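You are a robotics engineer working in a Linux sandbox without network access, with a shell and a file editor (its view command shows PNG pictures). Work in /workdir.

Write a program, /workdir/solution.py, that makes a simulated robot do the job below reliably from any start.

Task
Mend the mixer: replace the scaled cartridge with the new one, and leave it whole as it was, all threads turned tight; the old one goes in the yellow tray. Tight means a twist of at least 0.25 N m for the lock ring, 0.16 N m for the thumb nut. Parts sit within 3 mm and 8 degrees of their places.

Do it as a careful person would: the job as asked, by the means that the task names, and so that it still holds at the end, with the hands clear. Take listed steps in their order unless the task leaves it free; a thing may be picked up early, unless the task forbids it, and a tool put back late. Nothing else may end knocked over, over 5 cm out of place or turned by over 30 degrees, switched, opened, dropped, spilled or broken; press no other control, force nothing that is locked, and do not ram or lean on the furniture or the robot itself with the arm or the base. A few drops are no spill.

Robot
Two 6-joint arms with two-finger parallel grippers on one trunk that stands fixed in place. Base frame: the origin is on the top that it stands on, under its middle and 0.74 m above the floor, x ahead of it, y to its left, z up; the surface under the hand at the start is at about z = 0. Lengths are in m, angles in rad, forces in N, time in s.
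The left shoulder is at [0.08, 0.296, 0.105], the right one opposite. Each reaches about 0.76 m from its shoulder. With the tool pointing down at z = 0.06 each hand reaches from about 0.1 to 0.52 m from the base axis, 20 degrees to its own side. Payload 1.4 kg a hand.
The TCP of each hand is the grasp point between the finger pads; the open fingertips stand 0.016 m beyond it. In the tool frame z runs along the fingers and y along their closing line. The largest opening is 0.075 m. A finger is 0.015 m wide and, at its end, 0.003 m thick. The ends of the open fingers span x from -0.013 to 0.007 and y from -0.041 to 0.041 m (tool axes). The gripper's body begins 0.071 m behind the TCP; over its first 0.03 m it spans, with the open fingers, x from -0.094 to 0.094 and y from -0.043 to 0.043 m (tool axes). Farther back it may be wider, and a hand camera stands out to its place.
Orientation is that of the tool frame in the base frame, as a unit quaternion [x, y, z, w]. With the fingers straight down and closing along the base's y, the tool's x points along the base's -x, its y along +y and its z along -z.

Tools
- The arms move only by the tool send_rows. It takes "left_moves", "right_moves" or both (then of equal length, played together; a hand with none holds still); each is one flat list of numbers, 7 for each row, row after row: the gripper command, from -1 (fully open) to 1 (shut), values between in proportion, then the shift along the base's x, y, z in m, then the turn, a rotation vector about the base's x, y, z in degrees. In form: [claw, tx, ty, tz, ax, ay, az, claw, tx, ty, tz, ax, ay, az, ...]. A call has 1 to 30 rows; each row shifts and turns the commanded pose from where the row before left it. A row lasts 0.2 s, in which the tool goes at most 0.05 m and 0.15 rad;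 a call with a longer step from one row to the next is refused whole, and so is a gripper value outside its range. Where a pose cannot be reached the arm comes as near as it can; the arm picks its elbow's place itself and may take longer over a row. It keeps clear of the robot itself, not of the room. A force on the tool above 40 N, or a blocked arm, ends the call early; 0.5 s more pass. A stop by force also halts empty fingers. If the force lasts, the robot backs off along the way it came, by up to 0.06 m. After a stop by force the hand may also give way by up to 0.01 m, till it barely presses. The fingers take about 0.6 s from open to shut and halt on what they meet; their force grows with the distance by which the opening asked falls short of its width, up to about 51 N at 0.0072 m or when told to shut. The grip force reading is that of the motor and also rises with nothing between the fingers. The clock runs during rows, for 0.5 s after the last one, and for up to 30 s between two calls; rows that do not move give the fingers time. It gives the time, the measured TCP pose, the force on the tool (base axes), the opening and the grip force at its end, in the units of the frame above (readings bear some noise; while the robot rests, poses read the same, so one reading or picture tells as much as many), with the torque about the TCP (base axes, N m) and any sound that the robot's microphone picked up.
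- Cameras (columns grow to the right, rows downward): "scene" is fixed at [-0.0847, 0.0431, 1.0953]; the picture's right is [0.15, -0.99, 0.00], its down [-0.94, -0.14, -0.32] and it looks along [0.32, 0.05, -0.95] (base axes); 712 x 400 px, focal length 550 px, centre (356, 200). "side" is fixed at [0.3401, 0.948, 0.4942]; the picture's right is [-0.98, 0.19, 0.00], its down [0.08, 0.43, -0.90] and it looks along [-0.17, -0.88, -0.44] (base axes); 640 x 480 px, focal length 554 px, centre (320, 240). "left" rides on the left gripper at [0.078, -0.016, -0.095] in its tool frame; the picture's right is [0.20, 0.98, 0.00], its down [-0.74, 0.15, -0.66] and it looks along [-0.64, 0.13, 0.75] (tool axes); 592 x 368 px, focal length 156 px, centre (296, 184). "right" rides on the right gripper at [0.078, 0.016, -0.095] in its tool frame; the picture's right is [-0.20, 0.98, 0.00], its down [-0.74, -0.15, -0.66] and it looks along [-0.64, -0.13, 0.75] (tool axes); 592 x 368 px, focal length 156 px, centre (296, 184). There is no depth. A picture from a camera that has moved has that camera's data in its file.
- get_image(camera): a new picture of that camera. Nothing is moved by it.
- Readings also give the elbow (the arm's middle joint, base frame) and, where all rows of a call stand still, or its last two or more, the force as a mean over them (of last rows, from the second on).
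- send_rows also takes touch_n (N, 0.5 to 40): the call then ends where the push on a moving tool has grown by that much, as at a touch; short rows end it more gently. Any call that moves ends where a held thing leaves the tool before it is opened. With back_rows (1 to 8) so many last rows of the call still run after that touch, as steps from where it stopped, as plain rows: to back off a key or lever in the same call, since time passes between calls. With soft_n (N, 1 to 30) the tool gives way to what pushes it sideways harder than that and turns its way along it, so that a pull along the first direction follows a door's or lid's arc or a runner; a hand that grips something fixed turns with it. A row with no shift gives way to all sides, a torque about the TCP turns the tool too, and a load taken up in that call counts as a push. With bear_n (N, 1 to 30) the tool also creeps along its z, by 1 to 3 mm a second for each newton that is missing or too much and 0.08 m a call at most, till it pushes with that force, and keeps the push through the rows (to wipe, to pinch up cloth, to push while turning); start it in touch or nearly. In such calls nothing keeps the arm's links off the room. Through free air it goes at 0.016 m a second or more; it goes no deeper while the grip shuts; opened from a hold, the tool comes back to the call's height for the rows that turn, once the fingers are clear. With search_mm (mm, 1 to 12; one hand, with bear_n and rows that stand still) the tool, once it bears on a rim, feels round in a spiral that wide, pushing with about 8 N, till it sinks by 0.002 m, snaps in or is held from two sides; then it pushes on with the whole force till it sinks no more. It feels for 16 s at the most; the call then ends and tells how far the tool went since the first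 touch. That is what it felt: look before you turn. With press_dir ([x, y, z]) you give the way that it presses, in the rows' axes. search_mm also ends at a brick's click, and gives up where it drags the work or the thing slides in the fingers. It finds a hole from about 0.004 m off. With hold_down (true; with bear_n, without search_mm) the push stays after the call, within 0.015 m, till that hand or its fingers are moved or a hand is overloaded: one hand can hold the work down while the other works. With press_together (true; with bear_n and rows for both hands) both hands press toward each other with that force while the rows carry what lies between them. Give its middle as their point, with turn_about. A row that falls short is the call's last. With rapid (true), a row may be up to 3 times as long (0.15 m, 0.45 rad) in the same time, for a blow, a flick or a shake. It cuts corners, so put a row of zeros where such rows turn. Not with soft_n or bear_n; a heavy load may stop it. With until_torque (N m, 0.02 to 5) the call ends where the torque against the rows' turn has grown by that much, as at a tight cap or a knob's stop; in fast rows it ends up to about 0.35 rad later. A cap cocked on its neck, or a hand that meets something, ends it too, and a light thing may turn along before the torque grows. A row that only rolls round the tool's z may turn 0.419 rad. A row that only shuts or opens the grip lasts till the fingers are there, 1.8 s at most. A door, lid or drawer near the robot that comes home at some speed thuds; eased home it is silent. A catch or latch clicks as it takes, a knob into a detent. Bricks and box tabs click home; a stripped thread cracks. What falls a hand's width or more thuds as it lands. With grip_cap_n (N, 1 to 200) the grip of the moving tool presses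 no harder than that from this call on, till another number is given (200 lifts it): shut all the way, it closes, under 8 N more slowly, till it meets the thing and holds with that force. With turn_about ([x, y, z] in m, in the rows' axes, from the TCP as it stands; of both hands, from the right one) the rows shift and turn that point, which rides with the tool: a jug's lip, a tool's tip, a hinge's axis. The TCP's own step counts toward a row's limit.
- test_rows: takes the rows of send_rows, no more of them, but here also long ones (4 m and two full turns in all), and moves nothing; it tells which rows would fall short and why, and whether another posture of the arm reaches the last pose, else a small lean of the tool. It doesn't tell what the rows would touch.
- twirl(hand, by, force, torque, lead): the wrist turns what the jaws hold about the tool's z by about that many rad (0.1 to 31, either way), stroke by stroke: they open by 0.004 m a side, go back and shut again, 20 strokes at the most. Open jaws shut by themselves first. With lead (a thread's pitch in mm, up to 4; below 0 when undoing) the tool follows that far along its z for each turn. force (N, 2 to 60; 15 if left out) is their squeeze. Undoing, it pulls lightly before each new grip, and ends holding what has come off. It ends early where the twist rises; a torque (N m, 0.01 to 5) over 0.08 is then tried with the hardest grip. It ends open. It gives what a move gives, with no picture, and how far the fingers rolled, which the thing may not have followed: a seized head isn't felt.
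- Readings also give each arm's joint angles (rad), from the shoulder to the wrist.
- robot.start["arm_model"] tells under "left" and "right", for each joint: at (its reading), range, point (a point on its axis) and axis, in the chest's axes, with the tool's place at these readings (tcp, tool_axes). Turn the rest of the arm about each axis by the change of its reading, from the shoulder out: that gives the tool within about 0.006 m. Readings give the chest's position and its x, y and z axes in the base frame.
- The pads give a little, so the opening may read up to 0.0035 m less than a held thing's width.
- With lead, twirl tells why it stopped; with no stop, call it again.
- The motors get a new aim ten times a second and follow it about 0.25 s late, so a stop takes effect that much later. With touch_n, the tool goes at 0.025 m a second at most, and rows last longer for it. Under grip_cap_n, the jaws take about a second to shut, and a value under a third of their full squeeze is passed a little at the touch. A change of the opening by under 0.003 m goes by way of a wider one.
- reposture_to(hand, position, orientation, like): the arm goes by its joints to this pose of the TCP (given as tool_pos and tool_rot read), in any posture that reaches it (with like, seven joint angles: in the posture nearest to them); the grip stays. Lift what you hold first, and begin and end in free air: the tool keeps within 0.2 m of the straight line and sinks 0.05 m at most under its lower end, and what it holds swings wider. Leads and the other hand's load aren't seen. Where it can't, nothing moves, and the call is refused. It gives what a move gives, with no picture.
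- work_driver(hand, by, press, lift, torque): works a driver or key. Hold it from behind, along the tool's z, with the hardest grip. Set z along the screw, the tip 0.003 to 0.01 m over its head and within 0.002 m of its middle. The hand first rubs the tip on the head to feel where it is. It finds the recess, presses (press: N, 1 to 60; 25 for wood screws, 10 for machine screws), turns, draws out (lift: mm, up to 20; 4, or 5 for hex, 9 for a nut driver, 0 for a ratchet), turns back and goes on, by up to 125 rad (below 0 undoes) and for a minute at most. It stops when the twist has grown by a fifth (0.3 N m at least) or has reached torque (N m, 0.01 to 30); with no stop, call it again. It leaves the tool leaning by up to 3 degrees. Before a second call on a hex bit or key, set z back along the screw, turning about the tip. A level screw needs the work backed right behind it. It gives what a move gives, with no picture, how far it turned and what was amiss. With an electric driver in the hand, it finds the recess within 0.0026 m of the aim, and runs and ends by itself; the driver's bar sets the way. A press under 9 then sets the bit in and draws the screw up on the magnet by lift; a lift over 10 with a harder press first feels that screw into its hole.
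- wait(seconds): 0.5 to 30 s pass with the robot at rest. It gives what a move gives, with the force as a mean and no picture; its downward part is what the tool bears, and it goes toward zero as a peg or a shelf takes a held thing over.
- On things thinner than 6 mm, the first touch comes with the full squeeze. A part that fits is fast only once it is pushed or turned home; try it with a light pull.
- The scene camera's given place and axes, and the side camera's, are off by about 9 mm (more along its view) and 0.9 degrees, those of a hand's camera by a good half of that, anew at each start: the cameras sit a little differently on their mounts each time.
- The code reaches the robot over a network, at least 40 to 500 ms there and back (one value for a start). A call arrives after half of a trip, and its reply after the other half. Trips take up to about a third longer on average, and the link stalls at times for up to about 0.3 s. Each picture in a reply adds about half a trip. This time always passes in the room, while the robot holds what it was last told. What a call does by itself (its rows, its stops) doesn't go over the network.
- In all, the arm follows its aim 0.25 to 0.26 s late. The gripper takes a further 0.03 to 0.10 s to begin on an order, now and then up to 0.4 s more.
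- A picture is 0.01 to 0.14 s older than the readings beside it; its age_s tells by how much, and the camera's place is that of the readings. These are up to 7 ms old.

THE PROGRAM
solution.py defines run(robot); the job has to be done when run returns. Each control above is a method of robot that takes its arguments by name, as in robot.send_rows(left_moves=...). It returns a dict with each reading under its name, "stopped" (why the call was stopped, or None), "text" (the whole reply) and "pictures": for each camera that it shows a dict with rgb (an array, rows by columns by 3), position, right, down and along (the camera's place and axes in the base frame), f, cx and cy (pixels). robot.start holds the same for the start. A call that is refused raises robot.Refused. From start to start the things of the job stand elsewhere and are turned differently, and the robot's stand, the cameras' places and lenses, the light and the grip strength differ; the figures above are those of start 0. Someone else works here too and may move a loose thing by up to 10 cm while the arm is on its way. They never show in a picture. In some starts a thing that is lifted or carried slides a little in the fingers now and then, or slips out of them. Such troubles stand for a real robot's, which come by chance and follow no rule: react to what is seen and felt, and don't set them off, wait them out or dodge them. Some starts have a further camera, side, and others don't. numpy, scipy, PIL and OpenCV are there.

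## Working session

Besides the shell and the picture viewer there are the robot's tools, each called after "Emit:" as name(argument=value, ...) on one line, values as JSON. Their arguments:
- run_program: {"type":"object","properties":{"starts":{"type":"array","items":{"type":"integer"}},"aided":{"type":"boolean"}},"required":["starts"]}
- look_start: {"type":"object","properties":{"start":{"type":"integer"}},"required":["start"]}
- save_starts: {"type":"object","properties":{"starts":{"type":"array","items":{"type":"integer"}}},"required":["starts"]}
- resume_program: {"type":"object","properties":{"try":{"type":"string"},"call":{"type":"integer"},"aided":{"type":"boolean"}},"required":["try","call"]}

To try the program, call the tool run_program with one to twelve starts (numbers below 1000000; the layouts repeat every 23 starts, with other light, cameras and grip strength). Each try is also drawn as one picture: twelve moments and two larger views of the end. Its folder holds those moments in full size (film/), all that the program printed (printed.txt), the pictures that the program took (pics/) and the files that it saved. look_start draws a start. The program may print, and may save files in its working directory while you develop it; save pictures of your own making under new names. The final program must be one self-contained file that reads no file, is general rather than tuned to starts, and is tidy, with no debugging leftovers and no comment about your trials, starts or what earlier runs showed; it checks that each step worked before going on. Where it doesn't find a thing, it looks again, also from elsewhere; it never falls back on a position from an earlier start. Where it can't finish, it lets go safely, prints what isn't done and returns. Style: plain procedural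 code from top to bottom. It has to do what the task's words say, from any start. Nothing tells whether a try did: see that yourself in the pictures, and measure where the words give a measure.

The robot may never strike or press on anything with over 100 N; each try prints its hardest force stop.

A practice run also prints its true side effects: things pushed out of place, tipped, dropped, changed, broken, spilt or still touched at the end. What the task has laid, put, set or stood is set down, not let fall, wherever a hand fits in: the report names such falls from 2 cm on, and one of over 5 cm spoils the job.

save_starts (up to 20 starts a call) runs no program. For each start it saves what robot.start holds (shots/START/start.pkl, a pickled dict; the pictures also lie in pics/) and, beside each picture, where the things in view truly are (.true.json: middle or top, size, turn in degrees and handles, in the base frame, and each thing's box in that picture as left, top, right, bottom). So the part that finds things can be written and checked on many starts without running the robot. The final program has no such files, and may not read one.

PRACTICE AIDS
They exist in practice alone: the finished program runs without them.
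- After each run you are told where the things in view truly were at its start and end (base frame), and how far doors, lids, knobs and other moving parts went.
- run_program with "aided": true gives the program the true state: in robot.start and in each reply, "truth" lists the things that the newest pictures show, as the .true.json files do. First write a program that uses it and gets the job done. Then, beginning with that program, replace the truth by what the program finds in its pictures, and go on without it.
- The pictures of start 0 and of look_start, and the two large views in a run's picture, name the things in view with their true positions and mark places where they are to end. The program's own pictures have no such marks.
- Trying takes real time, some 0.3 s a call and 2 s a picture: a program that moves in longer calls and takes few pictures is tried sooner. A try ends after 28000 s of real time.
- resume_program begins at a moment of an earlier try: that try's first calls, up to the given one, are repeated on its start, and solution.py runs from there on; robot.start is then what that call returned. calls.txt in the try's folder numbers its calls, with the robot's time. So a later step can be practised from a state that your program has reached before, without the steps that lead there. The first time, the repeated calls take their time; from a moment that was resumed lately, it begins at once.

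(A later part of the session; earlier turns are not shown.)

```bash
cd /workdir && cat src/2_see.py
```

```text
# ---------------------------------------------------------------- shapes
# A shape is a list of convex pieces, each given by points on it.

def lathe(*profile, count=40):
    a = np.arange(count) * 2 * np.pi / count
    return np.vstack([np.c_[r * np.cos(a), r * np.sin(a), np.full(count, z)] for r, z in profile])


def box(xs, ys, zs, rounding=0):
    corners = np.array([[x, y, z] for x in np.add(xs, [rounding, -rounding])
                        for y in np.add(ys, [rounding, -rounding]) for z in np.add(zs, [rounding, -rounding])])
    if not rounding:
        return corners
    ball = lathe(*[(np.cos(e), np.sin(e)) for e in np.linspace(-np.pi / 2, np.pi / 2, 13)], count=16)
    return (corners[:, None] + rounding * ball).reshape(-1, 3)


def placed(shape, position, axes):
    return [piece @ axes.T + position for piece in shape]


def top(shape):
    return np.vstack(shape)[:, 2].max()


def middle_of(shape):
    return (np.vstack(shape).min(0) + np.vstack(shape).max(0)) / 2


def fingers(width):
    """Both fingers in the hand's frame."""
    levels = [box((-.0048, .0071), (-.0001, .0027), (-.001, -.001)),
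              box((-.0274, .0068), (.0006, .0075), (-.027, -.027)),
              box((-.0545, .007), (.0027, .0197), (-.057, -.057))]
    return [(np.vstack(levels[k:k + 2]) + [0, width / 2, 0]) * [1, side, 1] for side in (1, -1) for k in (0, 1)]


PAD = np.array([0, 0, .004])         # the fingertips, from the middle of a grip
PALM = box((-.058, .04), (-.094, .094), (-.13, -.078))
CAMERA_PLACE = np.array([.078, -.016, -.1091])
CAMERA_AXES = turn(deg([-34.335, -27.945, 74.696]))
TABLE = [box((-.04, .7), (-.3, .77), (0, 0))]
TRUNK = [lathe((.065, 0), (.065, .03), (.05, .13), count=12), lathe((.04, 0), (.04, 1), count=12)]
ARM_BASE = [box((-.05, .05), (-.114, .114), (0, .02)), lathe((.08, 0), (.08, .15), count=12)]

# The mixer, from the foot of its axis, with the spout along -x.
PLATE = box((-.0498, .0552), (-.085, .085), (.0008, .0228), .0074)
ON_PLATE = [lathe((.030, .018), (.028, .093), (.022, .104)), box((-.1, 0), (-.014, .014), (.05, .082)),
            box((-.013, .013), (-.108, -.088), (0, .004)), box((-.013, .013), (.088, .108), (0, .004))]

# Its parts, each from the foot of its own axis.
BARREL = lathe((.0173, 0), (.0173, .035))
LUG = box((-.02, -.016), (-.002, .002), (.028, .035))
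NECK = [lathe((.0129, .035), (.0129, .0403)), lathe((.0097, .04), (.0097, .0563))]
SPINDLE = [box((-.0044, .0044), (-.0044, .0044), (.0563, .0678)), lathe((.0026, .06), (.0026, .0843), count=16)]
CARTRIDGE = [BARREL, LUG] + NECK + SPINDLE
RING_SHAPE, RING_HOLE = [lathe((.0239, 0), (.0239, .0146), (.0226, .016))], [lathe((.0125, .015))]
COLLAR_SHAPE, COLLAR_HOLE = [lathe((.0147, 0), (.0147, .009))], [lathe((.007, .0045))]
DOME_SHAPE, DOME_HOLE = [lathe((.0265, 0), (.0265, .0185), (.0195, .033))], [lathe((.0105, .033))]
HANDLE_SHAPE = [lathe((.016, 0), (.016, .02)), box((-.08, 0), (-.011, .011), (.013, .02))]
DOTS = [lathe((.0029, .02), count=16) + [-.0682, side, 0] for side in (-.004, .004)]
NUT_SHAPE = [lathe((.0122, 0), (.0122, .0137), (.0107, .016))]
TRAY = [box((-.065, .065), (-.05, .05), (.007, .025))]
DROOP = deg(4)                       # of the handle without its nut


def form(solid, grip, width, gap, tilt=0, hole=(), faces=(), sign=None, slope=0, keyed=False):
    """One way for a part to rest, tipped over by `tilt` degrees about its y axis.

    grip: where the fingertips go; width: what they then read; gap: how far they open for it;
    faces: outlines that pictures show well, with their colours; sign: a spot that tells this form
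    from a like one, with the mix of the channels in which it stands out."""
    axes = turn([0, deg(tilt), 0])
    lift = -UP * (np.vstack(solid) @ axes.T)[:, 2].min()
    oblong = tilt % 180 > 0 or solid is HANDLE_SHAPE
    return SimpleNamespace(solid=placed(solid, lift, axes), hole=placed(hole, lift, axes), faces=faces, sign=sign,
                           grip=axes @ grip + lift - PAD * bool(tilt), width=width, gap=gap, tilt=deg(tilt),
                           slope=deg(slope), oblong=oblong, keyed=keyed or oblong)


def describe(name, seat, entry, colour, forms, mark=None, thread=None):
    """seat: the part's height in the mixer; entry: the height at which it must be well centred;
    colour: what all of it passes for; mark: the colour to look out for."""
    return SimpleNamespace(name=name, seat=seat, entry=entry, colour=colour, forms=forms, mark=mark or colour,
                           thread=thread)


OLD, NEW = (describe(name, .070, .110, "any", [
    form(CARTRIDGE, (0, 0, .046), .0187, .04, faces=[(CARTRIDGE, "any"), (SPINDLE, "yellow")], keyed=True),
    form([BARREL] + NECK + SPINDLE, (0, 0, .022), .035, .06, 90)], mark)
    for name, mark in (("old cartridge", "tan"), ("new cartridge", "blue")))
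RING = describe("lock ring", .093, .119, "yellow", [
    form(RING_SHAPE, (0, 0, .006), .047, .07, 0, RING_HOLE, [(RING_SHAPE, "yellow")]),
    *(form(RING_SHAPE, (0, 0, .008), .047, .07, tilt, RING_HOLE) for tilt in (90, 180))],
    thread=SimpleNamespace(angle=deg(1080), length=.005, swing=deg(80), clutch=22, snug=.14, tight=.42))
COLLAR = describe("limit collar", .112, .131, "red", [
    form(COLLAR_SHAPE, (0, 0, .003), .0285, .05, 0, COLLAR_HOLE, [(COLLAR_SHAPE, "reddish")]),
    form(COLLAR_SHAPE, (0, 0, .0045), .0285, .05, 90, COLLAR_HOLE)])
DOME = describe("cover dome", .092, .116, "chrome", [
    form(DOME_SHAPE, (0, 0, .006), .0525, .075, 0, DOME_HOLE, [([lathe((.0193, .033))], "chrome")]),
    *(form(DOME_SHAPE, (0, 0, .013), .0525, .075, tilt, DOME_HOLE) for tilt in (90, 116, 180))])
HANDLE = describe("handle", .126, .162, "chrome", [
    form(HANDLE_SHAPE, (-.028, 0, .009), .0215, .045, slope=11, sign=(DOTS[0].mean(0), [0, -1.3, 1]),
         faces=[([lathe((.0162, .0197)), box((-.0787, 0), (-.0104, .0104), (.017, .019))], "chrome"),
                (DOTS[:1], "blue"), (DOTS[1:], "red")]),
    form(HANDLE_SHAPE, (-.032, 0, .015), .0215, .045, 180)])
NUT = describe("thumb nut", .146, .162, "chrome", [
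    form(NUT_SHAPE, (0, 0, .006), .024, .045, faces=[([lathe((.0122, .0137), (.0107, .016))], "chrome")]),
    form(NUT_SHAPE, (0, 0, .008), .024, .045, 90),
    form(NUT_SHAPE, (0, 0, .008), .024, .045, 180, sign=(UP * .016, [-.5, 0, 0]))],
    thread=SimpleNamespace(angle=deg(1400), length=.004, swing=deg(55), clutch=28, snug=.1, tight=.3))
PARTS = [OLD, NEW, RING, COLLAR, DOME, HANDLE, NUT]


def mixer(estimate=None):
    x, y, yaw = (now.estimate if estimate is None else estimate)[8:LASTING]
    return np.array([x, y, 0]), spin(yaw)


def on_plate(estimate=None):
    fitted = [piece + UP * part.seat for part in now.fitted for piece in part.form.solid]
    return placed(ON_PLATE + fitted, *mixer(estimate))


def in_hand():
    """All that rides on the hand, in its frame."""
    held = placed(now.held.part.form.solid, now.held.position, now.held.axes) if now.held else []
    return fingers(opening()) + [PALM] + held


# ---------------------------------------------------------------- colours
# Pictures are divided by the table's colour, which takes out exposure and colour cast.

def hues(rgb):
    r, g, b = np.moveaxis(np.log(np.maximum(rgb, 0) + .1), -1, 0)
    return r - g, b - g, rgb[..., 1]


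def balanced(rgb):
    rgb = np.asarray(rgb, np.float32)
    small = cv2.blur(rgb, (5, 5))[::4, ::4].reshape(-1, 3)
    greenness = small[:, 1] / (small[:, 0] + 15)
    table = np.median(small[greenness >= np.percentile(greenness, 85)], axis=0)
    table = np.median(small[coloured(small / table, "table")], axis=0)
    return rgb / table


def coloured(rgb, colour):
    red, blue, light = hues(rgb)
    if colour == "table":
        return (np.abs(red) < .13) & (np.abs(blue) < .2)
    if colour == "any":
        return ~coloured(rgb, "table")
    if colour == "white":
        return (red > .1) & (red < .5) & (blue > .03) & (blue < .45) & (light > 1.15)
    if colour == "dark":
        return (red > .05) & (light < .85)
    if colour == "tan":
        return (red > .2) & (blue < .1)
    if colour == "chrome":
        return (red > .13) & (red < .7) & (blue > -.35)
    if colour == "reddish":
        return red > .13
    if colour == "red":
        return (red > .65) & (red + blue > .35)
    if colour == "blue":
        return (blue > .4) & (blue - red > .4)
    return (blue < -.4) & (red > .1) & (red + blue < .35)


def edge_strength(slope, colour):
    """How strongly a change of the channels speaks for leaving the colour."""
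    if colour in ("any", "chrome", "reddish", "red"):
        return np.linalg.norm(slope, axis=-1)
    return slope @ {"white": [-.5, 0, -.5], "dark": [.3, .6, .1], "blue": [0, .7, -.7],
                    "yellow": [-.6, 0, .6]}[colour]


# ---------------------------------------------------------------- cameras

def take_picture():
    picture = now.robot.get_image(camera="left")["pictures"]["left"]
    return SimpleNamespace(rgb=balanced(picture["rgb"]), f=picture["f"],
                           centre=np.array([picture["cx"], picture["cy"]]) - .5)


def view_from(picture, position, axes, hidden, mount=None):
    """A picture with the camera's place for a pose of the hand, and the shapes that block its view."""
    mount = now.mount if mount is None else mount
    return SimpleNamespace(rgb=picture.rgb, f=picture.f, centre=picture.centre,
                           position=position + axes @ (CAMERA_PLACE + mount[:3]),
                           axes=axes @ turn(mount[3:]) @ CAMERA_AXES, hidden=hidden)


def look(hidden=()):
    return view_from(take_picture(), *hand(), placed(in_hand(), *hand()) + list(hidden))


def blinkered(view, shape):
    """The view without what a shape covers."""
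    return SimpleNamespace(**{**vars(view), "hidden": view.hidden + shape})


def project(view, points):
    local = (points - view.position) @ view.axes
    return view.f * local[..., :2] / np.maximum(local[..., 2:], 1e-3) + view.centre


def in_front(view, piece):
    """A convex piece without what lies behind the camera."""
    depth = ((piece - view.position) @ view.axes[:, 2:]) - .01
    ahead = depth[:, 0] > 0
    share = depth[ahead, None] / (depth[ahead, None] - depth[~ahead])
    return np.vstack([piece[ahead], (piece[ahead, None] * (1 - share) + piece[~ahead] * share).reshape(-1, 3)])


def cover(view, shape, margin=0):
    """Mask of the pixels that a shape covers."""
    mask = np.zeros(view.rgb.shape[:2], np.uint8)
    for piece in shape:
        pixels = np.round(project(view, in_front(view, piece)) * 8).astype(np.int32)
        if len(pixels):
            cv2.fillConvexPoly(mask, cv2.convexHull(pixels), 1, shift=3)
    return cv2.dilate(mask, disc(margin))


def sample(image, pixels, method=cv2.INTER_LINEAR):
    pixels = np.atleast_3d(pixels.T).T.astype(np.float32)
    return cv2.remap(image, pixels[..., 0], pixels[..., 1], method)


# ---------------------------------------------------------------- maps of the table

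CELL = .002
GRID = np.stack(np.meshgrid(np.arange(-.2, .75, CELL), np.arange(-.4, .95, CELL), [0.], indexing="ij"), -1)[:, :, 0]


def cells(points):
    """The row and column of GRID under points."""
    index = np.round((points - GRID[0, 0])[..., :2] / CELL).astype(int)
    return tuple(np.moveaxis(np.clip(index, 0, np.subtract(GRID.shape[:2], 1)), -1, 0))


def distances(point):
    return np.linalg.norm((GRID - point)[..., :2], axis=2)


def disc(radius):
    return cv2.getStructuringElement(cv2.MORPH_ELLIPSE, (2 * radius + 1,) * 2)


def colour_map(view, colour, points):
    """For each of the points: 1 if the picture shows the colour there, 0 if not, and 0.5 if it is not seen."""
    mask = (coloured(view.rgb, colour) - .5) * (cover(view, view.hidden, 2) == 0)
    return sample(mask.astype(np.float32), project(view, points)) + .5


def relief(shape):
    """The height of a shape over each cell of GRID, and -1 beside it."""
    heights = np.full(GRID.shape[:2], -1, np.float32)
    for piece in sorted(shape, key=lambda piece: piece[:, 2].max()):
        corners = np.column_stack(cells(piece)[::-1]).astype(np.int32)
        cv2.fillConvexPoly(heights, cv2.convexHull(corners), float(piece[:, 2].max()))
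    return heights


def likeness(own, foreign, shape):
    """For each cell, how well one map is filled under the shape and the other empty around it (up to 1)."""
    half = int(np.abs(np.vstack(shape)[:, :2]).max() / CELL) + 9
    inside = np.uint8(relief(placed(shape, GRID[half, half], np.eye(3)))[:2 * half + 1, :2 * half + 1] > -1)
    around = cv2.dilate(inside, disc(7)) - cv2.dilate(inside, disc(3))
    return cv2.filter2D(own, -1, inside / inside.sum()) - cv2.filter2D(foreign, -1, around / around.sum())


def peaks(scores, count):
    """The best few (score, place on the table, index of the map) in several maps of scores."""
    best, which = np.max(scores, 0), np.argmax(scores, 0)
    for _ in range(count):
        cell = np.unravel_index(best.argmax(), best.shape)
        yield best[cell], GRID[cell], which[cell]
        cv2.circle(best, (int(cell[1]), int(cell[0])), 10, -9, -1)


# ---------------------------------------------------------------- comparing forms with pictures
# Both are drawn with 1 mm cells on the level plane through the part's middle.

FINE = .001


def resting(form, position, yaw):
    """The pose of a part that rests on the table; the handle tips onto its lever."""
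    return position + UP * form.solid[0][:, 0].max() * np.sin(form.slope), spin(yaw) @ turn([0, -form.slope, 0])


def shadow(shape, eye, half):
    """What a shape around the origin covers of the plane, seen from an eye."""
    mask = np.zeros((2 * half + 1,) * 2, np.float32)
    for piece in filter(len, shape):
        spots = (eye + (piece - eye) * eye[2] / (eye[2] - piece[:, 2:]))[:, 1::-1] / FINE + half
        cv2.fillConvexPoly(mask, cv2.convexHull(np.int32(spots * 8)), 1, shift=3)
    return mask


def bright_side(piece, eye, mouth):
    """Chrome looks like the table where it mirrors it. This is the rest of a piece, with its open end."""
    hull, sight = ConvexHull(piece), -eye / np.linalg.norm(eye)
    normals = hull.equations[:, :3]
    facing = normals @ sight
    bright = (sight[2] - 2 * facing * normals[:, 2] > -.15) | (normals @ mouth > .99)
    return piece[np.unique(hull.simplices[bright & (facing < 0)])]


def portrait(part, form, eye, position, axes, half):
    """Where a part shows its colour, and the area around it in which nothing else should."""
    shape = shown = placed(form.solid, position, axes)
    if part.colour == "chrome":
        mouth = axes @ turn([0, form.tilt, 0]) @ -UP * bool(form.hole)
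        shown = [bright_side(piece, eye, mouth) for piece in shape]
    return (shadow(shown, eye, half) * (1 - shadow(placed(form.hole, position, axes), eye, half)),
            cv2.dilate(shadow(shape, eye, half), disc(12)))


def sign_shown(form, view, position, axes):
    """How much the form's telling spot stands out from what lies around it."""
    spot, mix = form.sign
    rings = lathe(*[(radius, 0) for radius in (.001, .002, .003, .005, .007)], count=12) + spot
    values = (sample(view.rgb, project(view, rings @ axes.T + position)) @ mix).reshape(5, 12)
    return values[:5 if form.oblong else 3].max() - np.median(values[3:])


def compare(part, form, views, near, reach=40):
    """Find the place and turn near a point at which a form agrees best with some pictures (score: up to 1)."""
    lift, tipped = resting(form, np.zeros(3), 0)
    middle = middle_of(placed(form.solid, lift, tipped))
    half = int(1.3 * np.linalg.norm(np.vstack(form.solid) - middle, axis=1).max() / FINE) + 12
    centre, steps = at_height(near, middle[2]), np.arange(-half - reach, half + reach + 1) * FINE
    patch = centre + np.stack(np.meshgrid(steps, steps, [0.], indexing="ij"), -1)[:, :, 0]
    maps = [cv2.morphologyEx(colour_map(view, part.colour, patch), cv2.MORPH_CLOSE, disc(3)) ** 2 for view in views]
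    options = []
    for yaw in deg(np.arange(0, 360, 10)) if form.oblong else [0]:
        scores, places = [], []
        for view, seen in zip(views, maps):
            shown, around = portrait(part, form, view.position - centre, spin(yaw) @ (lift - middle),
                                     spin(yaw) @ tipped, half)
            overlap = 2 * cv2.matchTemplate(seen, shown, cv2.TM_CCORR)
            _, score, _, (j, i) = cv2.minMaxLoc(overlap / (shown.sum() + cv2.matchTemplate(seen, around, cv2.TM_CCORR)))
            places.append(centre + FINE * np.array([i - reach, j - reach, 0]) - spin(yaw) @ middle)
            scores.append(score)
        options.append((np.mean(scores), yaw, places))
    score, yaw, places = max(options, key=lambda option: option[0])
    if form.sign:
        contrast = np.mean([sign_shown(form, view, *resting(form, place, yaw)) for view, place in zip(views, places)])
        score += np.clip(.3 * (contrast - .35), -.05, .05)
    return SimpleNamespace(form=form, score=score, x=np.r_[np.mean(places, 0), yaw, 0],
                           covariance=np.diag([.01, .01, .004, .15 if form.oblong else 1e-4, .015]) ** 2)


def recognise(part, forms, views, near):
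    return max((compare(part, form, views, near) for form in forms), key=lambda fit: fit.score)


# ---------------------------------------------------------------- fitting outlines

def outline(view, shape):
    """Visible spots on a shape's outline: each lies between two of its points and has a normal."""
    height, width = view.rgb.shape[:2]
    pixels = [project(view, piece) for piece in shape]
    hulls = [cv2.convexHull(p.astype(np.float32), returnPoints=False)[:, 0] for p in pixels]
    sides = [np.roll(p[h], -1, 0) - p[h] for p, h in zip(pixels, hulls)]
    lengths = [np.linalg.norm(s, axis=1) + 1e-9 for s in sides]
    normals = [np.c_[s[:, 1], -s[:, 0]] / n[:, None] for s, n in zip(sides, lengths)]
    mask, spots, first = cover(view, view.hidden, 2), [], 0
    for k, hull in enumerate(hulls):
        along = np.r_[0, np.cumsum(lengths[k])]
        marks = np.arange(1e-10, along[-1], max(1.7, along[-1] / 400))
        side = np.searchsorted(along, marks) - 1
        i, j, n = hull[side], np.roll(hull, -1)[side], normals[k][side]
        blend = ((marks - along[side]) / lengths[k][side])[:, None]
        at = project(view, shape[k][i] * (1 - blend) + shape[k][j] * blend)
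        shown = (at > 4).all(1) & (at < [width - 5, height - 5]).all(1)
        shown &= sample(mask, at, cv2.INTER_NEAREST)[0] == 0
        for other in set(range(len(shape))) - {k}:
            reach = (pixels[other][hulls[other]] * normals[other]).sum(1)
            shown &= ((at + n) @ normals[other].T - reach).max(1) > .7
        spots.append([v[shown] for v in (i + first, j + first, blend, n, at)])
        first += len(shape[k])
    return [np.concatenate(column) for column in zip(*spots)]


def match_outline(view, shape, colour, reach):
    """Pair the spots of the outline with edges of the colour up to `reach` pixels from them."""
    i, j, blend, normal, at = outline(view, shape)
    if not len(i):
        return (i, j, blend, normal, at), 0
    steps = np.arange(-reach - 3, reach + 3.01, .25)
    pixels = at[:, None] + steps[:, None] * normal[:, None]
    tangent = np.c_[-normal[:, 1], normal[:, 0]][:, None]
    rgb = sum(sample(view.rgb, pixels + side * tangent, cv2.INTER_CUBIC) for side in (-.7, 0, .7)) / 3
    fall = edge_strength(4 * gaussian_filter1d(rgb, 2., axis=1, order=1), colour)
    inside = coloured(rgb, colour)
    edge = (fall >= np.roll(fall, 1, 1)) & (fall > np.roll(fall, -1, 1)) & np.roll(inside, 7, 1)
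    edge &= np.roll(coloured(rgb, "table") if colour == "white" else ~inside | (colour == "dark"), -10, 1)
    strength = (fall * edge)[:, 12:-12]
    best, rows = strength.argmax(1) + 12, np.arange(len(i))
    before, peak, after = fall[rows, best - 1], fall[rows, best], fall[rows, best + 1]
    offset = steps[best] + .125 * (before - after) / np.minimum(before - 2 * peak + after, -1e-6)
    found = strength.max(1) > .035
    return [v[found] for v in (i, j, blend, normal, at + offset[:, None] * normal)], len(i)


def misfit(view, shape, pairs):
    i, j, blend, normal, edge = pairs
    points = np.vstack(shape)
    return ((project(view, points[i] * (1 - blend) + points[j] * blend) - edge) * normal).sum(1)


def fit_outline(scene, start, covariance, reaches):
    """Adjust the numbers x until shapes fit their pictures; scene(x) lists (view, shape, colour).

    Gives x, its covariance, and the number and share of the visible spots that fit."""
    x, weight = start, np.linalg.inv(np.linalg.cholesky(covariance))
    for reach in reaches:
        matches = [match_outline(*seen, reach) for seen in scene(x)]

        def misfits(x):
            return np.concatenate([misfit(view, shape, m[0]) for (view, shape, _), m in zip(scene(x), matches)])

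        def residuals(x):
            r = misfits(x) / (.3 + .15 * reach)
            return np.r_[1.5 * np.sign(r) * np.sqrt(np.log1p(r * r)), weight @ (x - start)]

        result = least_squares(residuals, x, x_scale=.01, ftol=1e-4)
        x = result.x
    count = int((np.abs(misfits(x)) < 1).sum())
    return SimpleNamespace(x=x, covariance=np.linalg.inv(result.jac.T @ result.jac),
                           count=count, share=count / max(sum(m[1] for m in matches), 1))
```

```bash
cd /workdir && cat src/3_find.py
```

```text
# ---------------------------------------------------------------- finding the mixer

def station(azimuth, radius=TRAVEL_RADIUS):
    """A pose to look at the table from, clear of everything on it."""
    azimuth = np.clip(azimuth, deg(-58), deg(110))
    return around_arm(radius, azimuth, TRAVEL_HEIGHT), tool_axes(azimuth)


def calibrate_camera():
    """Find how the camera sits on the hand from the outlines of the fingers."""
    shots = []
    for width in (.03, FULL_OPENING):
        grip(width)
        shots.append((take_picture(), opening()))
    roots = [box((-.06, .01), (-.07, .07), (-.07, -.047))]
    fit = fit_outline(lambda x: [(view_from(picture, np.zeros(3), np.eye(3), roots, x), fingers(width), "dark")
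                                 for picture, width in shots],
                      np.zeros(6), np.diag([.004] * 3 + [.005] * 3) ** 2, (14, 10, 6, 3, 2, 1.5))
    if fit.share > .5:
        now.mount = fit.x
    return fit.share > .5


def locate(picture=None, reaches=(6, 3, 2, 1.5), share=.4):
    """Improve the estimate of the arm's errors and the mixer's place from the outline of its plate."""
    picture, own = picture or take_picture(), in_hand()

    def scene(x):
        pose = hand(estimate=x)
        return [(view_from(picture, *pose, placed(own, *pose) + on_plate(x)), placed([PLATE], *mixer(x)), "white")]

    covariance = np.diag(ESTIMATE_SPREAD ** 2)
    covariance[:LASTING, :LASTING] = now.covariance[:LASTING, :LASTING]
    fit = fit_outline(scene, np.r_[now.estimate[:LASTING], np.zeros(6)], covariance, reaches)
    good = fit.count > 40 and fit.share > share
    if good:
        now.estimate, now.covariance = fit.x, fit.covariance
    return good


def spot_mixer():
    """Look for the white plate in one picture."""
    view, yaws = look(), deg(np.arange(-40, 41, 5))
    white = colour_map(view, "white", GRID + UP * top([PLATE]))
    scores = [likeness(white, white, placed([PLATE], np.zeros(3), spin(yaw))) - (distances(now.foot) > .45)
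              for yaw in yaws]
    for score, place, which in peaks(scores, 3):
        now.estimate[8:LASTING] = *place[:2], yaws[which]
        if score > .45 and locate(view, (20, 14, 8, 4, 2, 1.5), .7):
            return True
    return False


def find_mixer():
    for azimuth, radius in ((-28, .2), (-5, .26), (-50, .26), (-15, .17), (25, .22)):
        travel(*station(deg(azimuth), radius))
        if spot_mixer():
            break
    else:
        raise Stuck("the mixer is not to be seen")
    azimuth, seen = azimuth_of(mixer()[0]), 0
    for outward, sideways, roll, lean in ((-.02, 0, 0, 13), (-.04, -.06, 40, 18), (.02, 0, 0, 24),
                                          (-.07, .12, -40, 18), (-.05, 0, 50, 18), (0, 0, -45, 16)):
        travel(mixer()[0] + spin(azimuth) @ [outward, sideways, .2], tool_axes(azimuth + deg(roll), deg(lean)))
        seen += locate(reaches=(10, 6, 3, 2, 1.5))
    if seen < 3:
        raise Stuck("the mixer's plate is not seen well enough")


def bearing(sightings, marks):
    """The turn about its axis at which a part's blue marks fit the pictures, and how they stand out.

    sightings: (view, the part's position)."""
    yaws = deg(np.arange(-180, 180))
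    points = marks @ np.swapaxes(turn(UP * yaws[:, None]), 1, 2)
    score = np.zeros(len(yaws))
    for view, position in sightings:
        pixels = project(view, points + position)
        blue = np.maximum(sample(view.rgb, pixels) @ [0, -1.3, 1], 0).mean(1)
        shown = sample(cover(view, view.hidden, 1), pixels).max(1) == 0
        score += shown * np.maximum(blue - np.maximum(np.roll(blue, 16), np.roll(blue, -16)), 0)
    score = gaussian_filter1d(score, 3, mode="wrap")
    return yaws[score.argmax()], score.max()


# ---------------------------------------------------------------- finding things on the table

def fixtures():
    bases = [piece + now.foot * [1, side, 1] for piece in ARM_BASE for side in (1, -1)]
    return TRUNK + bases + placed([PLATE[::9]], *mixer()) + on_plate()


def loose_things(but=None):
    parts = [piece for part in PARTS if part.place and part is not but for piece in placed(part.form.solid, *part.place)]
    return parts + (placed(TRAY, *now.tray) if now.tray else [])


def barred_cells(view, points, known):
    """Where no part is to be sought: off the table, out of reach, and on large or half-seen things."""
    inside = relief(TABLE) > -1
    strange = inside & (colour_map(view, "any", points) > .25) & (sample(cover(view, known, 2), project(view, points)) == 0)
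    strange = cv2.morphologyEx(np.uint8(strange), cv2.MORPH_OPEN, disc(2))
    blobs = cv2.connectedComponents(strange)[1]
    return np.isin(blobs, blobs[cv2.erode(strange, disc(20)) > 0]) | ~inside | (distances(now.foot) > .62)


def search(part, forms):
    """Look for a part in one picture, best near its last known place. Gives the best fit, or None."""
    view, known, body = look(), fixtures() + loose_things(part), part.forms[0].solid[:1]
    points = GRID + UP * .8 * top(body)
    barred, view = barred_cells(view, points, known), blinkered(view, known)
    own = cv2.morphologyEx(np.float32((colour_map(view, part.mark, points) > .6) & ~barred), cv2.MORPH_CLOSE, disc(8))
    doubt = distances(part.place[0]) / 4 if part.place else np.zeros(own.shape)
    scores = likeness(own, colour_map(view, "any", points), body) - doubt
    fits = [recognise(part, forms, [view], place) for score, place, _ in peaks([scores], 3) if score > .1]
    return max((fit for fit in fits if fit.score > .65), key=lambda fit: fit.score - doubt[cells(fit.x[:3])], default=None)


def track(fit, view):
    """Improve x, y, z, turn and apparent size of an upright part from its outline. None if that is not there."""
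    def scene(x):
        position, axes = resting(fit.form, x[:3], x[3])
        return [(view, placed(shape, position, axes * (1 + x[4])), colour) for shape, colour in fit.form.faces]

    if not fit.form.faces:
        return fit
    drift = np.diag([.001, .001, .0004, .005 * fit.form.oblong, .003]) ** 2
    better = fit_outline(scene, fit.x, fit.covariance + drift, (6, 4, 2.5, 1.5))
    better.form = fit.form
    return better if better.share > .2 and better.count > 7 else None


def adopt(part, fit):
    part.form, part.place = fit.form, resting(fit.form, fit.x[:3], fit.x[3])


def find(part, forms):
    """Look for a part from where it should be in view, then from all around, near and far."""
    first = azimuth_of(part.place[0]) if part.place else deg(-55)
    around = sorted(deg([-55, -20, 20, 60, 100]), key=lambda azimuth: abs(azimuth - first))
    for azimuth, radius in [(first, .25), (first + .4, .17), (first - .4, .17), *product(around, (.15, .28))]:
        travel(*station(azimuth, radius))
        fit = search(part, forms)
        if fit:
            return adopt(part, fit)
    raise Mishap(f"the {part.name} is not to be seen")


def close_views(part, forms):
    """Up to three poses of the hand just over a part, which see it from different sides."""
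    position, axes = part.place
    yaw, lean = choose_grip(part)
    middle, lean = position + axes @ part.form.grip, np.clip(lean, LEAN, deg(29))
    yaw = azimuth_of(middle) + np.clip(wrap(heading(axes) + yaw - azimuth_of(middle)), -deg(45), deg(45))
    turns = [tool_axes(yaw + side, lean) for side in deg([0, -60, 60])]
    heights, point = surroundings(part, .012), at_height(middle, max(top(form.solid) for form in forms) + .022)
    while point[2] < TRAVEL_HEIGHT - .02 and not all(clear(point, r, opening(), heights) for r in turns):
        point[2] += .02
    turns = [r for r in turns if clear(point, r, opening(), heights) and reachable(point, r)]
    return [(point, r) for r in turns or [tool_axes(azimuth_of(middle), max(lean, deg(21)))]]


def inspect(part, forms):
    """Find a part and look at it closely. Gives the fit of the best of these forms, or None if it has gone."""
    find(part, forms)
    views = []
    for pose in close_views(part, forms):
        (swivel if views else travel)(*pose)
        views.append(look(on_plate()))
    others = fixtures() + loose_things(part)
    fit = recognise(part, forms, [blinkered(view, others) for view in views], middle_of(placed(part.form.solid, *part.place)))
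    if fit.score < .6:
        return None
    for view in views:
        fit = track(fit, view) or fit
    if fit.form is NEW.forms[0]:
        sightings = [(blinkered(view, placed(NECK + SPINDLE, fit.x[:3], np.eye(3))), (track(fit, view) or fit).x[:3])
                     for view in views]
        fit.x[3], _ = bearing(sightings, box((-.0194, -.0184), (-.0008, .0008), (.035, .035)))
        fit.covariance[3, 3] = deg(5) ** 2
    adopt(part, fit)
    return fit


def see_tray():
    """Look for the tray in one picture, and note its place if it is there."""
    yellow, yaws = colour_map(look(on_plate()), "yellow", GRID + middle_of(TRAY)), deg(np.arange(0, 180, 10))
    scores = [likeness(yellow, yellow, placed(TRAY, np.zeros(3), spin(yaw))) - (distances(now.foot) > .72)
              for yaw in yaws]
    score, place, which = next(peaks(scores, 1))
    if score > .45:
        now.tray = place, spin(yaws[which])
    return score > .45


def find_tray():
    for azimuth in deg([-55, -35, -15, 15, 50]):
        travel(*station(azimuth))
        if see_tray():
            return
    raise Stuck("the yellow tray is not to be seen")


def free_spot(footprint, radii):
    """A place on the free side of the arm with room around some points (their x pointing away from the arm)."""
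    for azimuth, least in zip(deg([82, 96, 62, 82]), (.028, .028, .028, -1)):
        travel(*station(azimuth))
        free = cv2.medianBlur(np.uint8(colour_map(look(), "table", GRID) > .6), 5)
        room = cv2.distanceTransform(free * (relief(fixtures() + loose_things()) < 0), cv2.DIST_L2, 5) * CELL
        options = []
        for radius in radii:
            for angle in deg(np.arange(56, 104, 2)):
                spot = around_arm(radius, angle, 0)
                space = np.minimum(room[cells(footprint @ spin(angle).T + spot)], .04)
                options.append(((4 * space.min() + space.mean()) / 5 - .05 * abs(radius - np.mean(radii))
                                - .01 * abs(angle - deg(82)), spot))
        score, spot = max(options, key=lambda option: option[0])
        if score > least:
            return spot


# ---------------------------------------------------------------- choosing a grip

LEANS = [LEAN, deg(21), deg(29), deg(37)]
UNFIT = 10


def surroundings(part, margin):
    """The height of all that the hand must keep clear of when it goes for a part, grown by a margin."""
    return cv2.dilate(relief(fixtures() + loose_things(part)), disc(round(margin / CELL))) + margin


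def clear(position, axes, gap, heights):
    edges = [piece[:8] + (piece[8:] - piece[:8]) * t for piece in fingers(gap) for t in np.linspace(0, 1, 6)]
    body = np.mgrid[-.1:.1:11j, -.06:.06:7j, -.15:-.085:3j].reshape(3, -1).T
    points = np.vstack(edges + [body]) @ axes.T + position
    return np.all(points[:, 2] > heights[cells(points)])


def lean_for_tray():
    point = now.tray[0] + OLD.forms[0].grip
    return next((lean for lean in LEANS if all(reachable(at_height(point, z), tool_axes(azimuth_of(point), lean))
                                               for z in (point[2], .12))), LEANS[-1])


def awkwardness(part, yaw, lean):
    """How ill a grip, given relative to the part, suits what comes next. UNFIT means that it needs another."""
    if part.form.tilt:
        return 0
    if part is OLD:
        return 0 if lean >= now.tray_lean else UNFIT
    roll = abs(wrap(heading(mixer()[1]) + yaw - azimuth_of(mixer()[0]))) * part.form.keyed
    return roll ** 2 if lean == LEAN and roll < deg(62) else UNFIT


def choose_grip(part):
    """The heading and lean of the hand relative to a part on the table."""
    form, (position, axes) = part.form, part.place
    point, costs = position + axes @ form.grip, {}
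    wide, narrow = surroundings(part, .01), surroundings(part, .004)
    for lean in LEANS + [0, -LEAN]:
        for yaw in deg([0, 180] if form.oblong else np.arange(-180, 180, 10)):
            r = axes @ tool_axes(yaw, lean)
            cramped = 0 if clear(point, r, form.gap, wide) else 3 if clear(point, r, form.gap, narrow) else 30
            roll = wrap(heading(r) - azimuth_of(point))
            costs[yaw, lean] = roll ** 2 + 2 * abs(lean) + awkwardness(part, yaw, lean) + cramped
    for option in sorted(costs, key=costs.get):
        if reachable(point, axes @ tool_axes(*option)):
            return option
    raise Stuck(f"the {part.name} is out of reach")
```

```bash
cd /workdir && cat src/4_job.py
```

```text
# ---------------------------------------------------------------- holding parts

STORE = np.arange(.31, .44, .02)     # how far from the arm's foot parts are kept
BENCH = np.arange(.25, .295, .01)    # and where they are gripped anew


def close_on(part, squeeze=FULL_GRIP, wider=.003):
    grip(0, squeeze)
    return -.003 < opening() - part.form.width < wider


def hold(part, position, axes):
    """Note that the fingers have a part that has this pose."""
    p, r = hand()
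    if not part.form.keyed:
        axes = spin(heading(r))
    now.held = SimpleNamespace(part=part, width=opening(), position=r.T @ (position - p) * [1, 0, 1],
                               axes=r.T @ axes, turn=wrap(heading(r) - heading(axes)))
    part.place = None


def holding(position, axes):
    """The pose of the hand that gives the held part this pose."""
    r = axes @ now.held.axes.T
    return position - r @ now.held.position, r


def held_pose():
    p, r = hand()
    return p + r @ now.held.position, r @ now.held.axes


def let_go(gap):
    now.held = None
    relax()
    grip(gap)
    rise()


def set_down(position, axes, move=travel):
    """Lower the held part until it stands, and leave it there."""
    part, (p, r) = now.held.part, holding(position, axes)
    move(p + UP * .014, r)
    if not press_down(p, r):
        raise Stuck(f"there is nothing to set the {part.name} on")
    position, axes = held_pose()
    part.place = position, axes if part.form.keyed else np.eye(3)
    let_go(part.form.gap)


def park(radii=STORE, yaw=0):
    """Set the held part on a free spot, turned as nearly as can be by `yaw` from the line to the arm."""
    form = now.held.part.form
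    yaw = (np.clip(wrap(yaw + now.held.turn), -deg(100), deg(100)) if form.keyed else 0) - now.held.turn
    spot = free_spot(np.vstack(form.solid) @ spin(yaw).T, radii)
    set_down(*resting(form, spot, azimuth_of(spot) + yaw))


def feel_table(fit, position, axes):
    """Touch the table beside a part. That tells its height, which pictures confuse with its distance."""
    if press_down(position, axes):
        relax()
        p, r = hand()
        height = (np.vstack(fingers(opening())) @ r.T + p)[:, 2].min() - .0015
        gain = fit.covariance[2] / (fit.covariance[2, 2] + .0004 ** 2)
        fit.x, fit.covariance = fit.x + gain * (height - fit.x[2]), fit.covariance - np.outer(gain, fit.covariance[2])


def take(part, fit):
    """Bring the open fingers around a part, watching it, and lift it. Gives the grip, or None."""
    form, (yaw, lean) = part.form, choose_grip(part)

    def pose(height=0):
        position, axes = resting(form, fit.x[:3], fit.x[3])
        return position + axes @ form.grip + UP * height, axes @ tool_axes(yaw, lean)

    swivel(*pose(top(form.solid) + .015 - form.grip[2]))
    fit = track(fit, look(on_plate()))
    if fit:
        go(*pose(.003), .008)
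        if top(form.solid) < .06:
            feel_table(fit, *pose())
        nudge(*pose(), 3)
        fit = track(fit, look(on_plate()))
    if fit:
        adopt(part, fit)
        if close_on(part):
            hold(part, *part.place)
            rise()
            return yaw, lean
    let_go(form.gap)
    return None


def fetch(part):
    """Take an upright part from the table, moving it to a better spot first if need be."""
    for _ in range(5):
        grip(part.form.gap)
        fit = inspect(part, part.forms[:1])
        chosen = fit and take(part, fit)
        if chosen and awkwardness(part, *chosen) < UNFIT:
            return
        if chosen:
            park(BENCH, -azimuth_of(mixer()[0]) * (part is NEW))
    raise Mishap(f"the {part.name} cannot be picked up")


# ---------------------------------------------------------------- standing up what has fallen over

ACROSS = deg(-72)                    # from the line to the arm: the heading at which the wrist can swing farthest
SWING = deg([-38, 52])               # the leans between which the hand keeps off the table


def tumble(part):
    """Set the held part down and turn it upright, by a quarter turn with each new grip."""
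    form = part.form
    spot = free_spot(np.outer(np.linspace(-.08, .13, 12), spin(ACROSS)[:, 0]), BENCH)
    yaw = azimuth_of(spot) + ACROSS
    first, last = (tool_axes(yaw, lean) for lean in (SWING if abs(now.held.turn) < 1 else SWING[::-1]))
    axes = spin(yaw - now.held.turn)
    p, r = holding(at_height(spot - axes @ form.grip, 0), axes)
    travel(p + UP * .014, r)
    press_down(p, r)
    now.held, part.place = None, held_pose()
    lift = UP * np.linalg.norm(np.vstack(form.solid) - form.grip, axis=1).max()
    for _ in range(round(form.tilt / deg(90))):
        relax()
        pivot = hand()[0] - hand()[1] @ PAD
        grip(form.width + .009)
        go(pivot + first @ PAD + UP * .005, first)
        nudge(pivot + first @ PAD, first, 2)
        if not close_on(part):
            break
        go(pivot + first @ PAD + lift, first, .01)
        go(pivot + last @ PAD + lift, last)
        press_down(pivot + last @ PAD, last)
    let_go(form.gap)


def stand_up(part):
    """Find a part that may have fallen over, and leave it upright."""
    for _ in range(6):
        grip(max(form.gap for form in part.forms))
        fit = inspect(part, part.forms)
        if fit and not part.form.tilt:
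            return
        if fit and take(part, fit):
            tumble(part)
    raise Stuck(f"the {part.name} cannot be stood up")


# ---------------------------------------------------------------- working on the mixer

def centre(pose, tries=3):
    """Bring the hand to the pose that pose() gives, correcting by looks at the plate."""
    for _ in range(tries):
        locate()
        if apart(hand()[0], pose()[0]) < .0007 and abs(hand()[0][2] - pose()[0][2]) < .0015:
            return
        nudge(*pose())


def in_mixer(height, yaw=0):
    base, axes = mixer()
    return base + UP * height, axes @ spin(yaw)


def rest_height(part):
    """The height of a part in the mixer before it is screwed down."""
    return part.seat + (part.thread.length if part.thread else 0)


def handle_turn():
    found, blueness = bearing([(look(), in_mixer(HANDLE.seat - .003)[0])], (DOTS[0] + DOTS[0].mean(0)) / 2)
    return wrap(found - heading(mixer()[1])) if blueness > .04 else 0


def grip_in_place(part, lean=LEAN, loose=False):
    """Grip a part on the mixer; a loose one may sit higher or askew. False if it is not there."""
    def seat():
        position, axes = in_mixer(rest_height(part), yaw)
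        return position, axes @ turn([0, -DROOP * (part is HANDLE), 0])

    def pose(height):
        position, axes = seat()
        return position + axes @ part.form.grip + UP * height, axes @ tool_axes(roll, lean)

    yaw, roll = 0, 0 if part is HANDLE else azimuth_of(mixer()[0]) - heading(mixer()[1])
    grip(FULL_OPENING if loose else part.form.gap)
    travel(*pose(.03))
    locate()
    if part is HANDLE:
        yaw = np.clip(handle_turn(), -1, 1)
        go(*pose(.03))
    go(*pose(0), .008)
    centre(lambda: pose(0), 2)
    if close_on(part, wider=.02 if loose else .003):
        hold(part, *seat())
    return bool(now.held)


def lift_off():
    p, r = hand()
    go(p + UP * .02, r, .004)
    rise()


def comes_off():
    """Pull lightly at what the fingers have; if it stays, ease back."""
    (p, r), width = hand(), opening()
    go(p + UP * .011, r, .006)
    if hand()[0][2] > p[2] + .005 and opening() > width - .003:
        return True
    if opening() > width - .003:
        go(p, r, .006)
    return False


def regrip(part, height, yaw, squeeze):
    """Open, turn the wrist back and grip a threaded part anew. Gives the point to turn about."""
    def point():
        return in_mixer(height)[0] + part.form.grip

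    for _ in range(2):
        follow([part.form.gap] + arc(point(), heading(hand()[1]), yaw))
        centre(lambda: (point(), tool_axes(yaw)), 1)
        if close_on(part, squeeze):
            return point()
    part.place = mixer()
    now.fitted.remove(part)
    raise Mishap(f"the {part.name} is not on its thread")


def unscrew(part):
    thread, middle = part.thread, azimuth_of(mixer()[0])
    first, last = middle - thread.swing, middle + thread.swing
    grip(part.form.gap)
    travel(in_mixer(part.seat + .02)[0] + part.form.grip, tool_axes(middle))
    locate()
    go(in_mixer(part.seat)[0] + part.form.grip, tool_axes(middle), .008)
    for turned in np.arange(0, 2 * thread.angle, 2 * thread.swing):
        height = part.seat + thread.length * min(turned / thread.angle, 1)
        follow(arc(regrip(part, height, first, FULL_GRIP), first, last))
        lift = in_mixer(height)[0] - hand()[0]
        if turned > thread.angle / 2 and comes_off():
            return hold(part, hand()[0] + lift, np.eye(3))
    raise Stuck(f"the {part.name} does not come off")


def take_off(part, lean=LEAN):
    if part.thread:
        unscrew(part)
    elif not grip_in_place(part, lean):
        raise Mishap(f"the {part.name} is not between the fingers")
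    now.fitted.remove(part)
    lift_off()


def find_slot():
    """Turn the cartridge to and fro under a light push until its lug drops into the slot."""
    position, axes = held_pose()
    for yaw in deg([4, -4, 8, -8, 13, -13, 20, -20]):
        p, r = holding(position - UP * .007, spin(yaw) @ axes)
        go(p, r)
        if held_pose()[0][2] < position[2] - .002:
            press_down(p, r, p[2] - .012)
            return


def takes_thread(part):
    """Give the held part its first turn, and try it with a light pull."""
    held, now.held = now.held, None
    first = heading(hand()[1])
    follow(arc(hand()[0] - UP * .002, first, first - 2 * part.thread.swing))
    relax()
    loose = comes_off()
    now.held = held
    check_hold()
    return not loose


def is_seated(part):
    """Whether the held part, which has come to a stop, is in its place; it is helped over the last bit."""
    def excess():
        return held_pose()[0][2] - rest_height(part)

    if part is NEW and .002 < excess() < .014:
        find_slot()
    if excess() < .008:
        press_down(*hand(), hand()[0][2] - .015, .014 if part is DOME else .009)
    relax()
    if part.thread:
        return excess() < .008 and takes_thread(part)
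    return excess() < .0045


def lower_into_place(part):
    """Lower the held part onto its seat, trying a little to each side if it stops short."""
    yaw = 0 if part.form.keyed else azimuth_of(mixer()[0]) - heading(mixer()[1])
    yaw += part.thread.swing if part.thread else 0

    def pose(height):
        position, axes = holding(*in_mixer(height, yaw))
        return position + spin(heading(axes)) @ [*shift, 0], axes

    shift, above = (0, 0), TRAVEL_HEIGHT - part.form.grip[2]
    travel(*pose(above))
    centre(lambda: pose(above - .012), 2)
    for shift in .0018 * np.array([(0, 0), (-1, 0), (1, 0), (0, 1), (0, -1), (-2, 0), (2, 0)]):
        go(*pose(part.entry), .006)
        centre(lambda: pose(part.entry))
        press_down(*pose(part.seat), pose(part.seat - .012)[0][2])
        if is_seated(part):
            return
        p, r = hand()
        go(at_height(p, max(p[2], pose(part.entry)[0][2]) + .006), r, .005)
    raise Mishap(f"the {part.name} does not go into its place")


def screw_down(part):
    """Turn a part down with a light grip that slips when it is snug, then tighten it with a hard one."""
    thread, middle = part.thread, azimuth_of(mixer()[0])
    first, last = middle + thread.swing, middle - thread.swing
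    yaw, turned, idle = last, 2 * thread.swing, []
    while len(idle) < 6 or twist() < np.median(idle) + thread.snug:
        if turned > 1.6 * thread.angle:
            raise Stuck(f"the {part.name} does not come tight")
        if yaw < last + .01:
            yaw = first
            point = regrip(part, part.seat + thread.length * max(1 - turned / thread.angle, 0), yaw, thread.clutch)
        step = min(yaw - last, deg(40))
        follow(arc(point - UP * .001, yaw, yaw - step))
        yaw, turned = yaw - step, turned + step
        idle.append(twist())
    for _ in range(3):
        relax()
        point = regrip(part, part.seat, middle + deg(25), FULL_GRIP)
        for yaw in np.arange(middle + deg(23), last, -deg(2)):
            follow(through([(point, tool_axes(yaw))]))
            if twist() > np.median(idle) + thread.tight:
                return
    raise Stuck(f"the {part.name} does not come tight")


def snap_home():
    """Press on the dome's top if it has not yet snapped on."""
    point, axes = in_mixer(DOME.seat + top(DOME_SHAPE))[0], tool_axes(azimuth_of(mixer()[0]))
    if "snap" not in now.heard:
        grip(.028)
        travel(point + UP * .012, axes)
        press_down(point, axes, point[2] - .006, .016)
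        relax()
        if "snap" not in now.heard and hand()[0][2] > point[2] + .003:
            raise Mishap("the cover dome does not snap on")


# ---------------------------------------------------------------- the job

def remove(part):
    if part in now.fitted:
        take_off(part)
        park()


def discard(part):
    """Take the old cartridge out and stand it in the tray."""
    find_tray()
    now.tray_lean = lean_for_tray()
    if part in now.fitted:
        take_off(part, now.tray_lean)
    else:
        fetch(part)
    for _ in range(4):
        before = now.tray[0]
        axes = spin(azimuth_of(before) - now.held.turn)
        travel(*holding(before + UP * .04, axes))
        if not see_tray():
            find_tray()
        elif apart(now.tray[0], before) < .03:
            return set_down((before + now.tray[0]) / 2 + UP * .004, axes, go)
    raise Mishap("the yellow tray is not where it was seen")


def put_on(part):
    fetch(part)
    now.heard = ""
    lower_into_place(part)
    now.held = None
    if part is DOME:
        let_go(part.form.gap)
        snap_home()
    now.fitted.append(part)
    if part.thread:
        screw_down(part)
    let_go(part.form.gap)


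def straighten(part):
    """Turn the handle back over the spout if tightening the nut has dragged it along."""
    for _ in range(3):
        travel(in_mixer(TRAVEL_HEIGHT)[0] + mixer()[1] @ at_height(part.form.grip, 0), tool_axes(heading(mixer()[1])))
        locate()
        if abs(handle_turn()) < deg(4.5):
            return
        if grip_in_place(part):
            go(*holding(held_pose()[0], spin(heading(mixer()[1]) - heading(held_pose()[1])) @ held_pose()[1]))
        let_go(part.form.gap)
    raise Stuck("the handle does not stay over the spout")


def recover(part):
    """After a mishap, leave the part upright on the table, unless it is still in its place."""
    if not now.held:
        at_mixer = apart(hand()[0], mixer()[0]) < .06
        let_go(FULL_OPENING)
        if part in now.fitted:
            return
        if at_mixer and not part.form.tilt:
            part.place = at_height(hand()[0], 0), np.eye(3)
            if not grip_in_place(part, loose=True):
                let_go(FULL_OPENING)
    if now.held:
        lift_off()
        park()
    stand_up(part)


def persist(step, part):
    for attempt in range(8):
        try:
            if attempt:
                recover(part)
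            return step(part)
        except Mishap as mishap:
            print(f"Mishap: {mishap}.")
    raise Stuck(f"too many mishaps with the {part.name}")


def get_ready(robot):
    vars(now).update(robot=robot, estimate=ESTIMATE_START.copy(), covariance=np.diag(ESTIMATE_SPREAD ** 2),
                     mount=np.zeros(6), claw=-1., squeeze=FULL_GRIP, held=None, heard="", tray=None, tray_lean=LEAN,
                     fitted=[OLD, RING, COLLAR, DOME, HANDLE, NUT])
    for part in PARTS:
        part.form, part.place = part.forms[0], None
    read_model(robot.start)
    note_reading(robot.start)
    now.aim = now.q


def look_around():
    p, r = hand()
    go(at_height(p, .2), tool_axes(heading(r), deg(20)), .012)
    relax()
    reposture("right", [.2, -.44, .22], tool_axes(deg(-45), deg(20)))
    for azimuth in deg([70, 90, 50]):
        travel(*station(azimuth))
        if calibrate_camera():
            break
    find_mixer()
    find_tray()
    find(NEW, NEW.forms[:1])


def withdraw():
    """Put down whatever is still held, and move the open hand clear."""
    with suppress(Stuck, now.robot.Refused):
        if now.held:
            park()
    with suppress(Stuck, now.robot.Refused):
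        if now.held:
            now.held = None
            press_down(*hand())
        let_go(FULL_OPENING)
        travel(*station(deg(70)))


def run(robot):
    steps = [(remove, part) for part in (NUT, HANDLE, DOME, COLLAR, RING)] + [(discard, OLD)]
    steps += [(put_on, part) for part in (NEW, RING, COLLAR, DOME, HANDLE, NUT)] + [(straighten, HANDLE)]
    get_ready(robot)
    try:
        look_around()
        while steps:
            persist(*steps[0])
            steps.pop(0)
        print("The mixer is mended.")
    except (Stuck, robot.Refused) as trouble:
        print(f"Stopped: {trouble}.")
        print("Not done:", ", ".join(f"{step.__name__.replace('_', ' ')} the {part.name}" for step, part in steps))
    withdraw()
```

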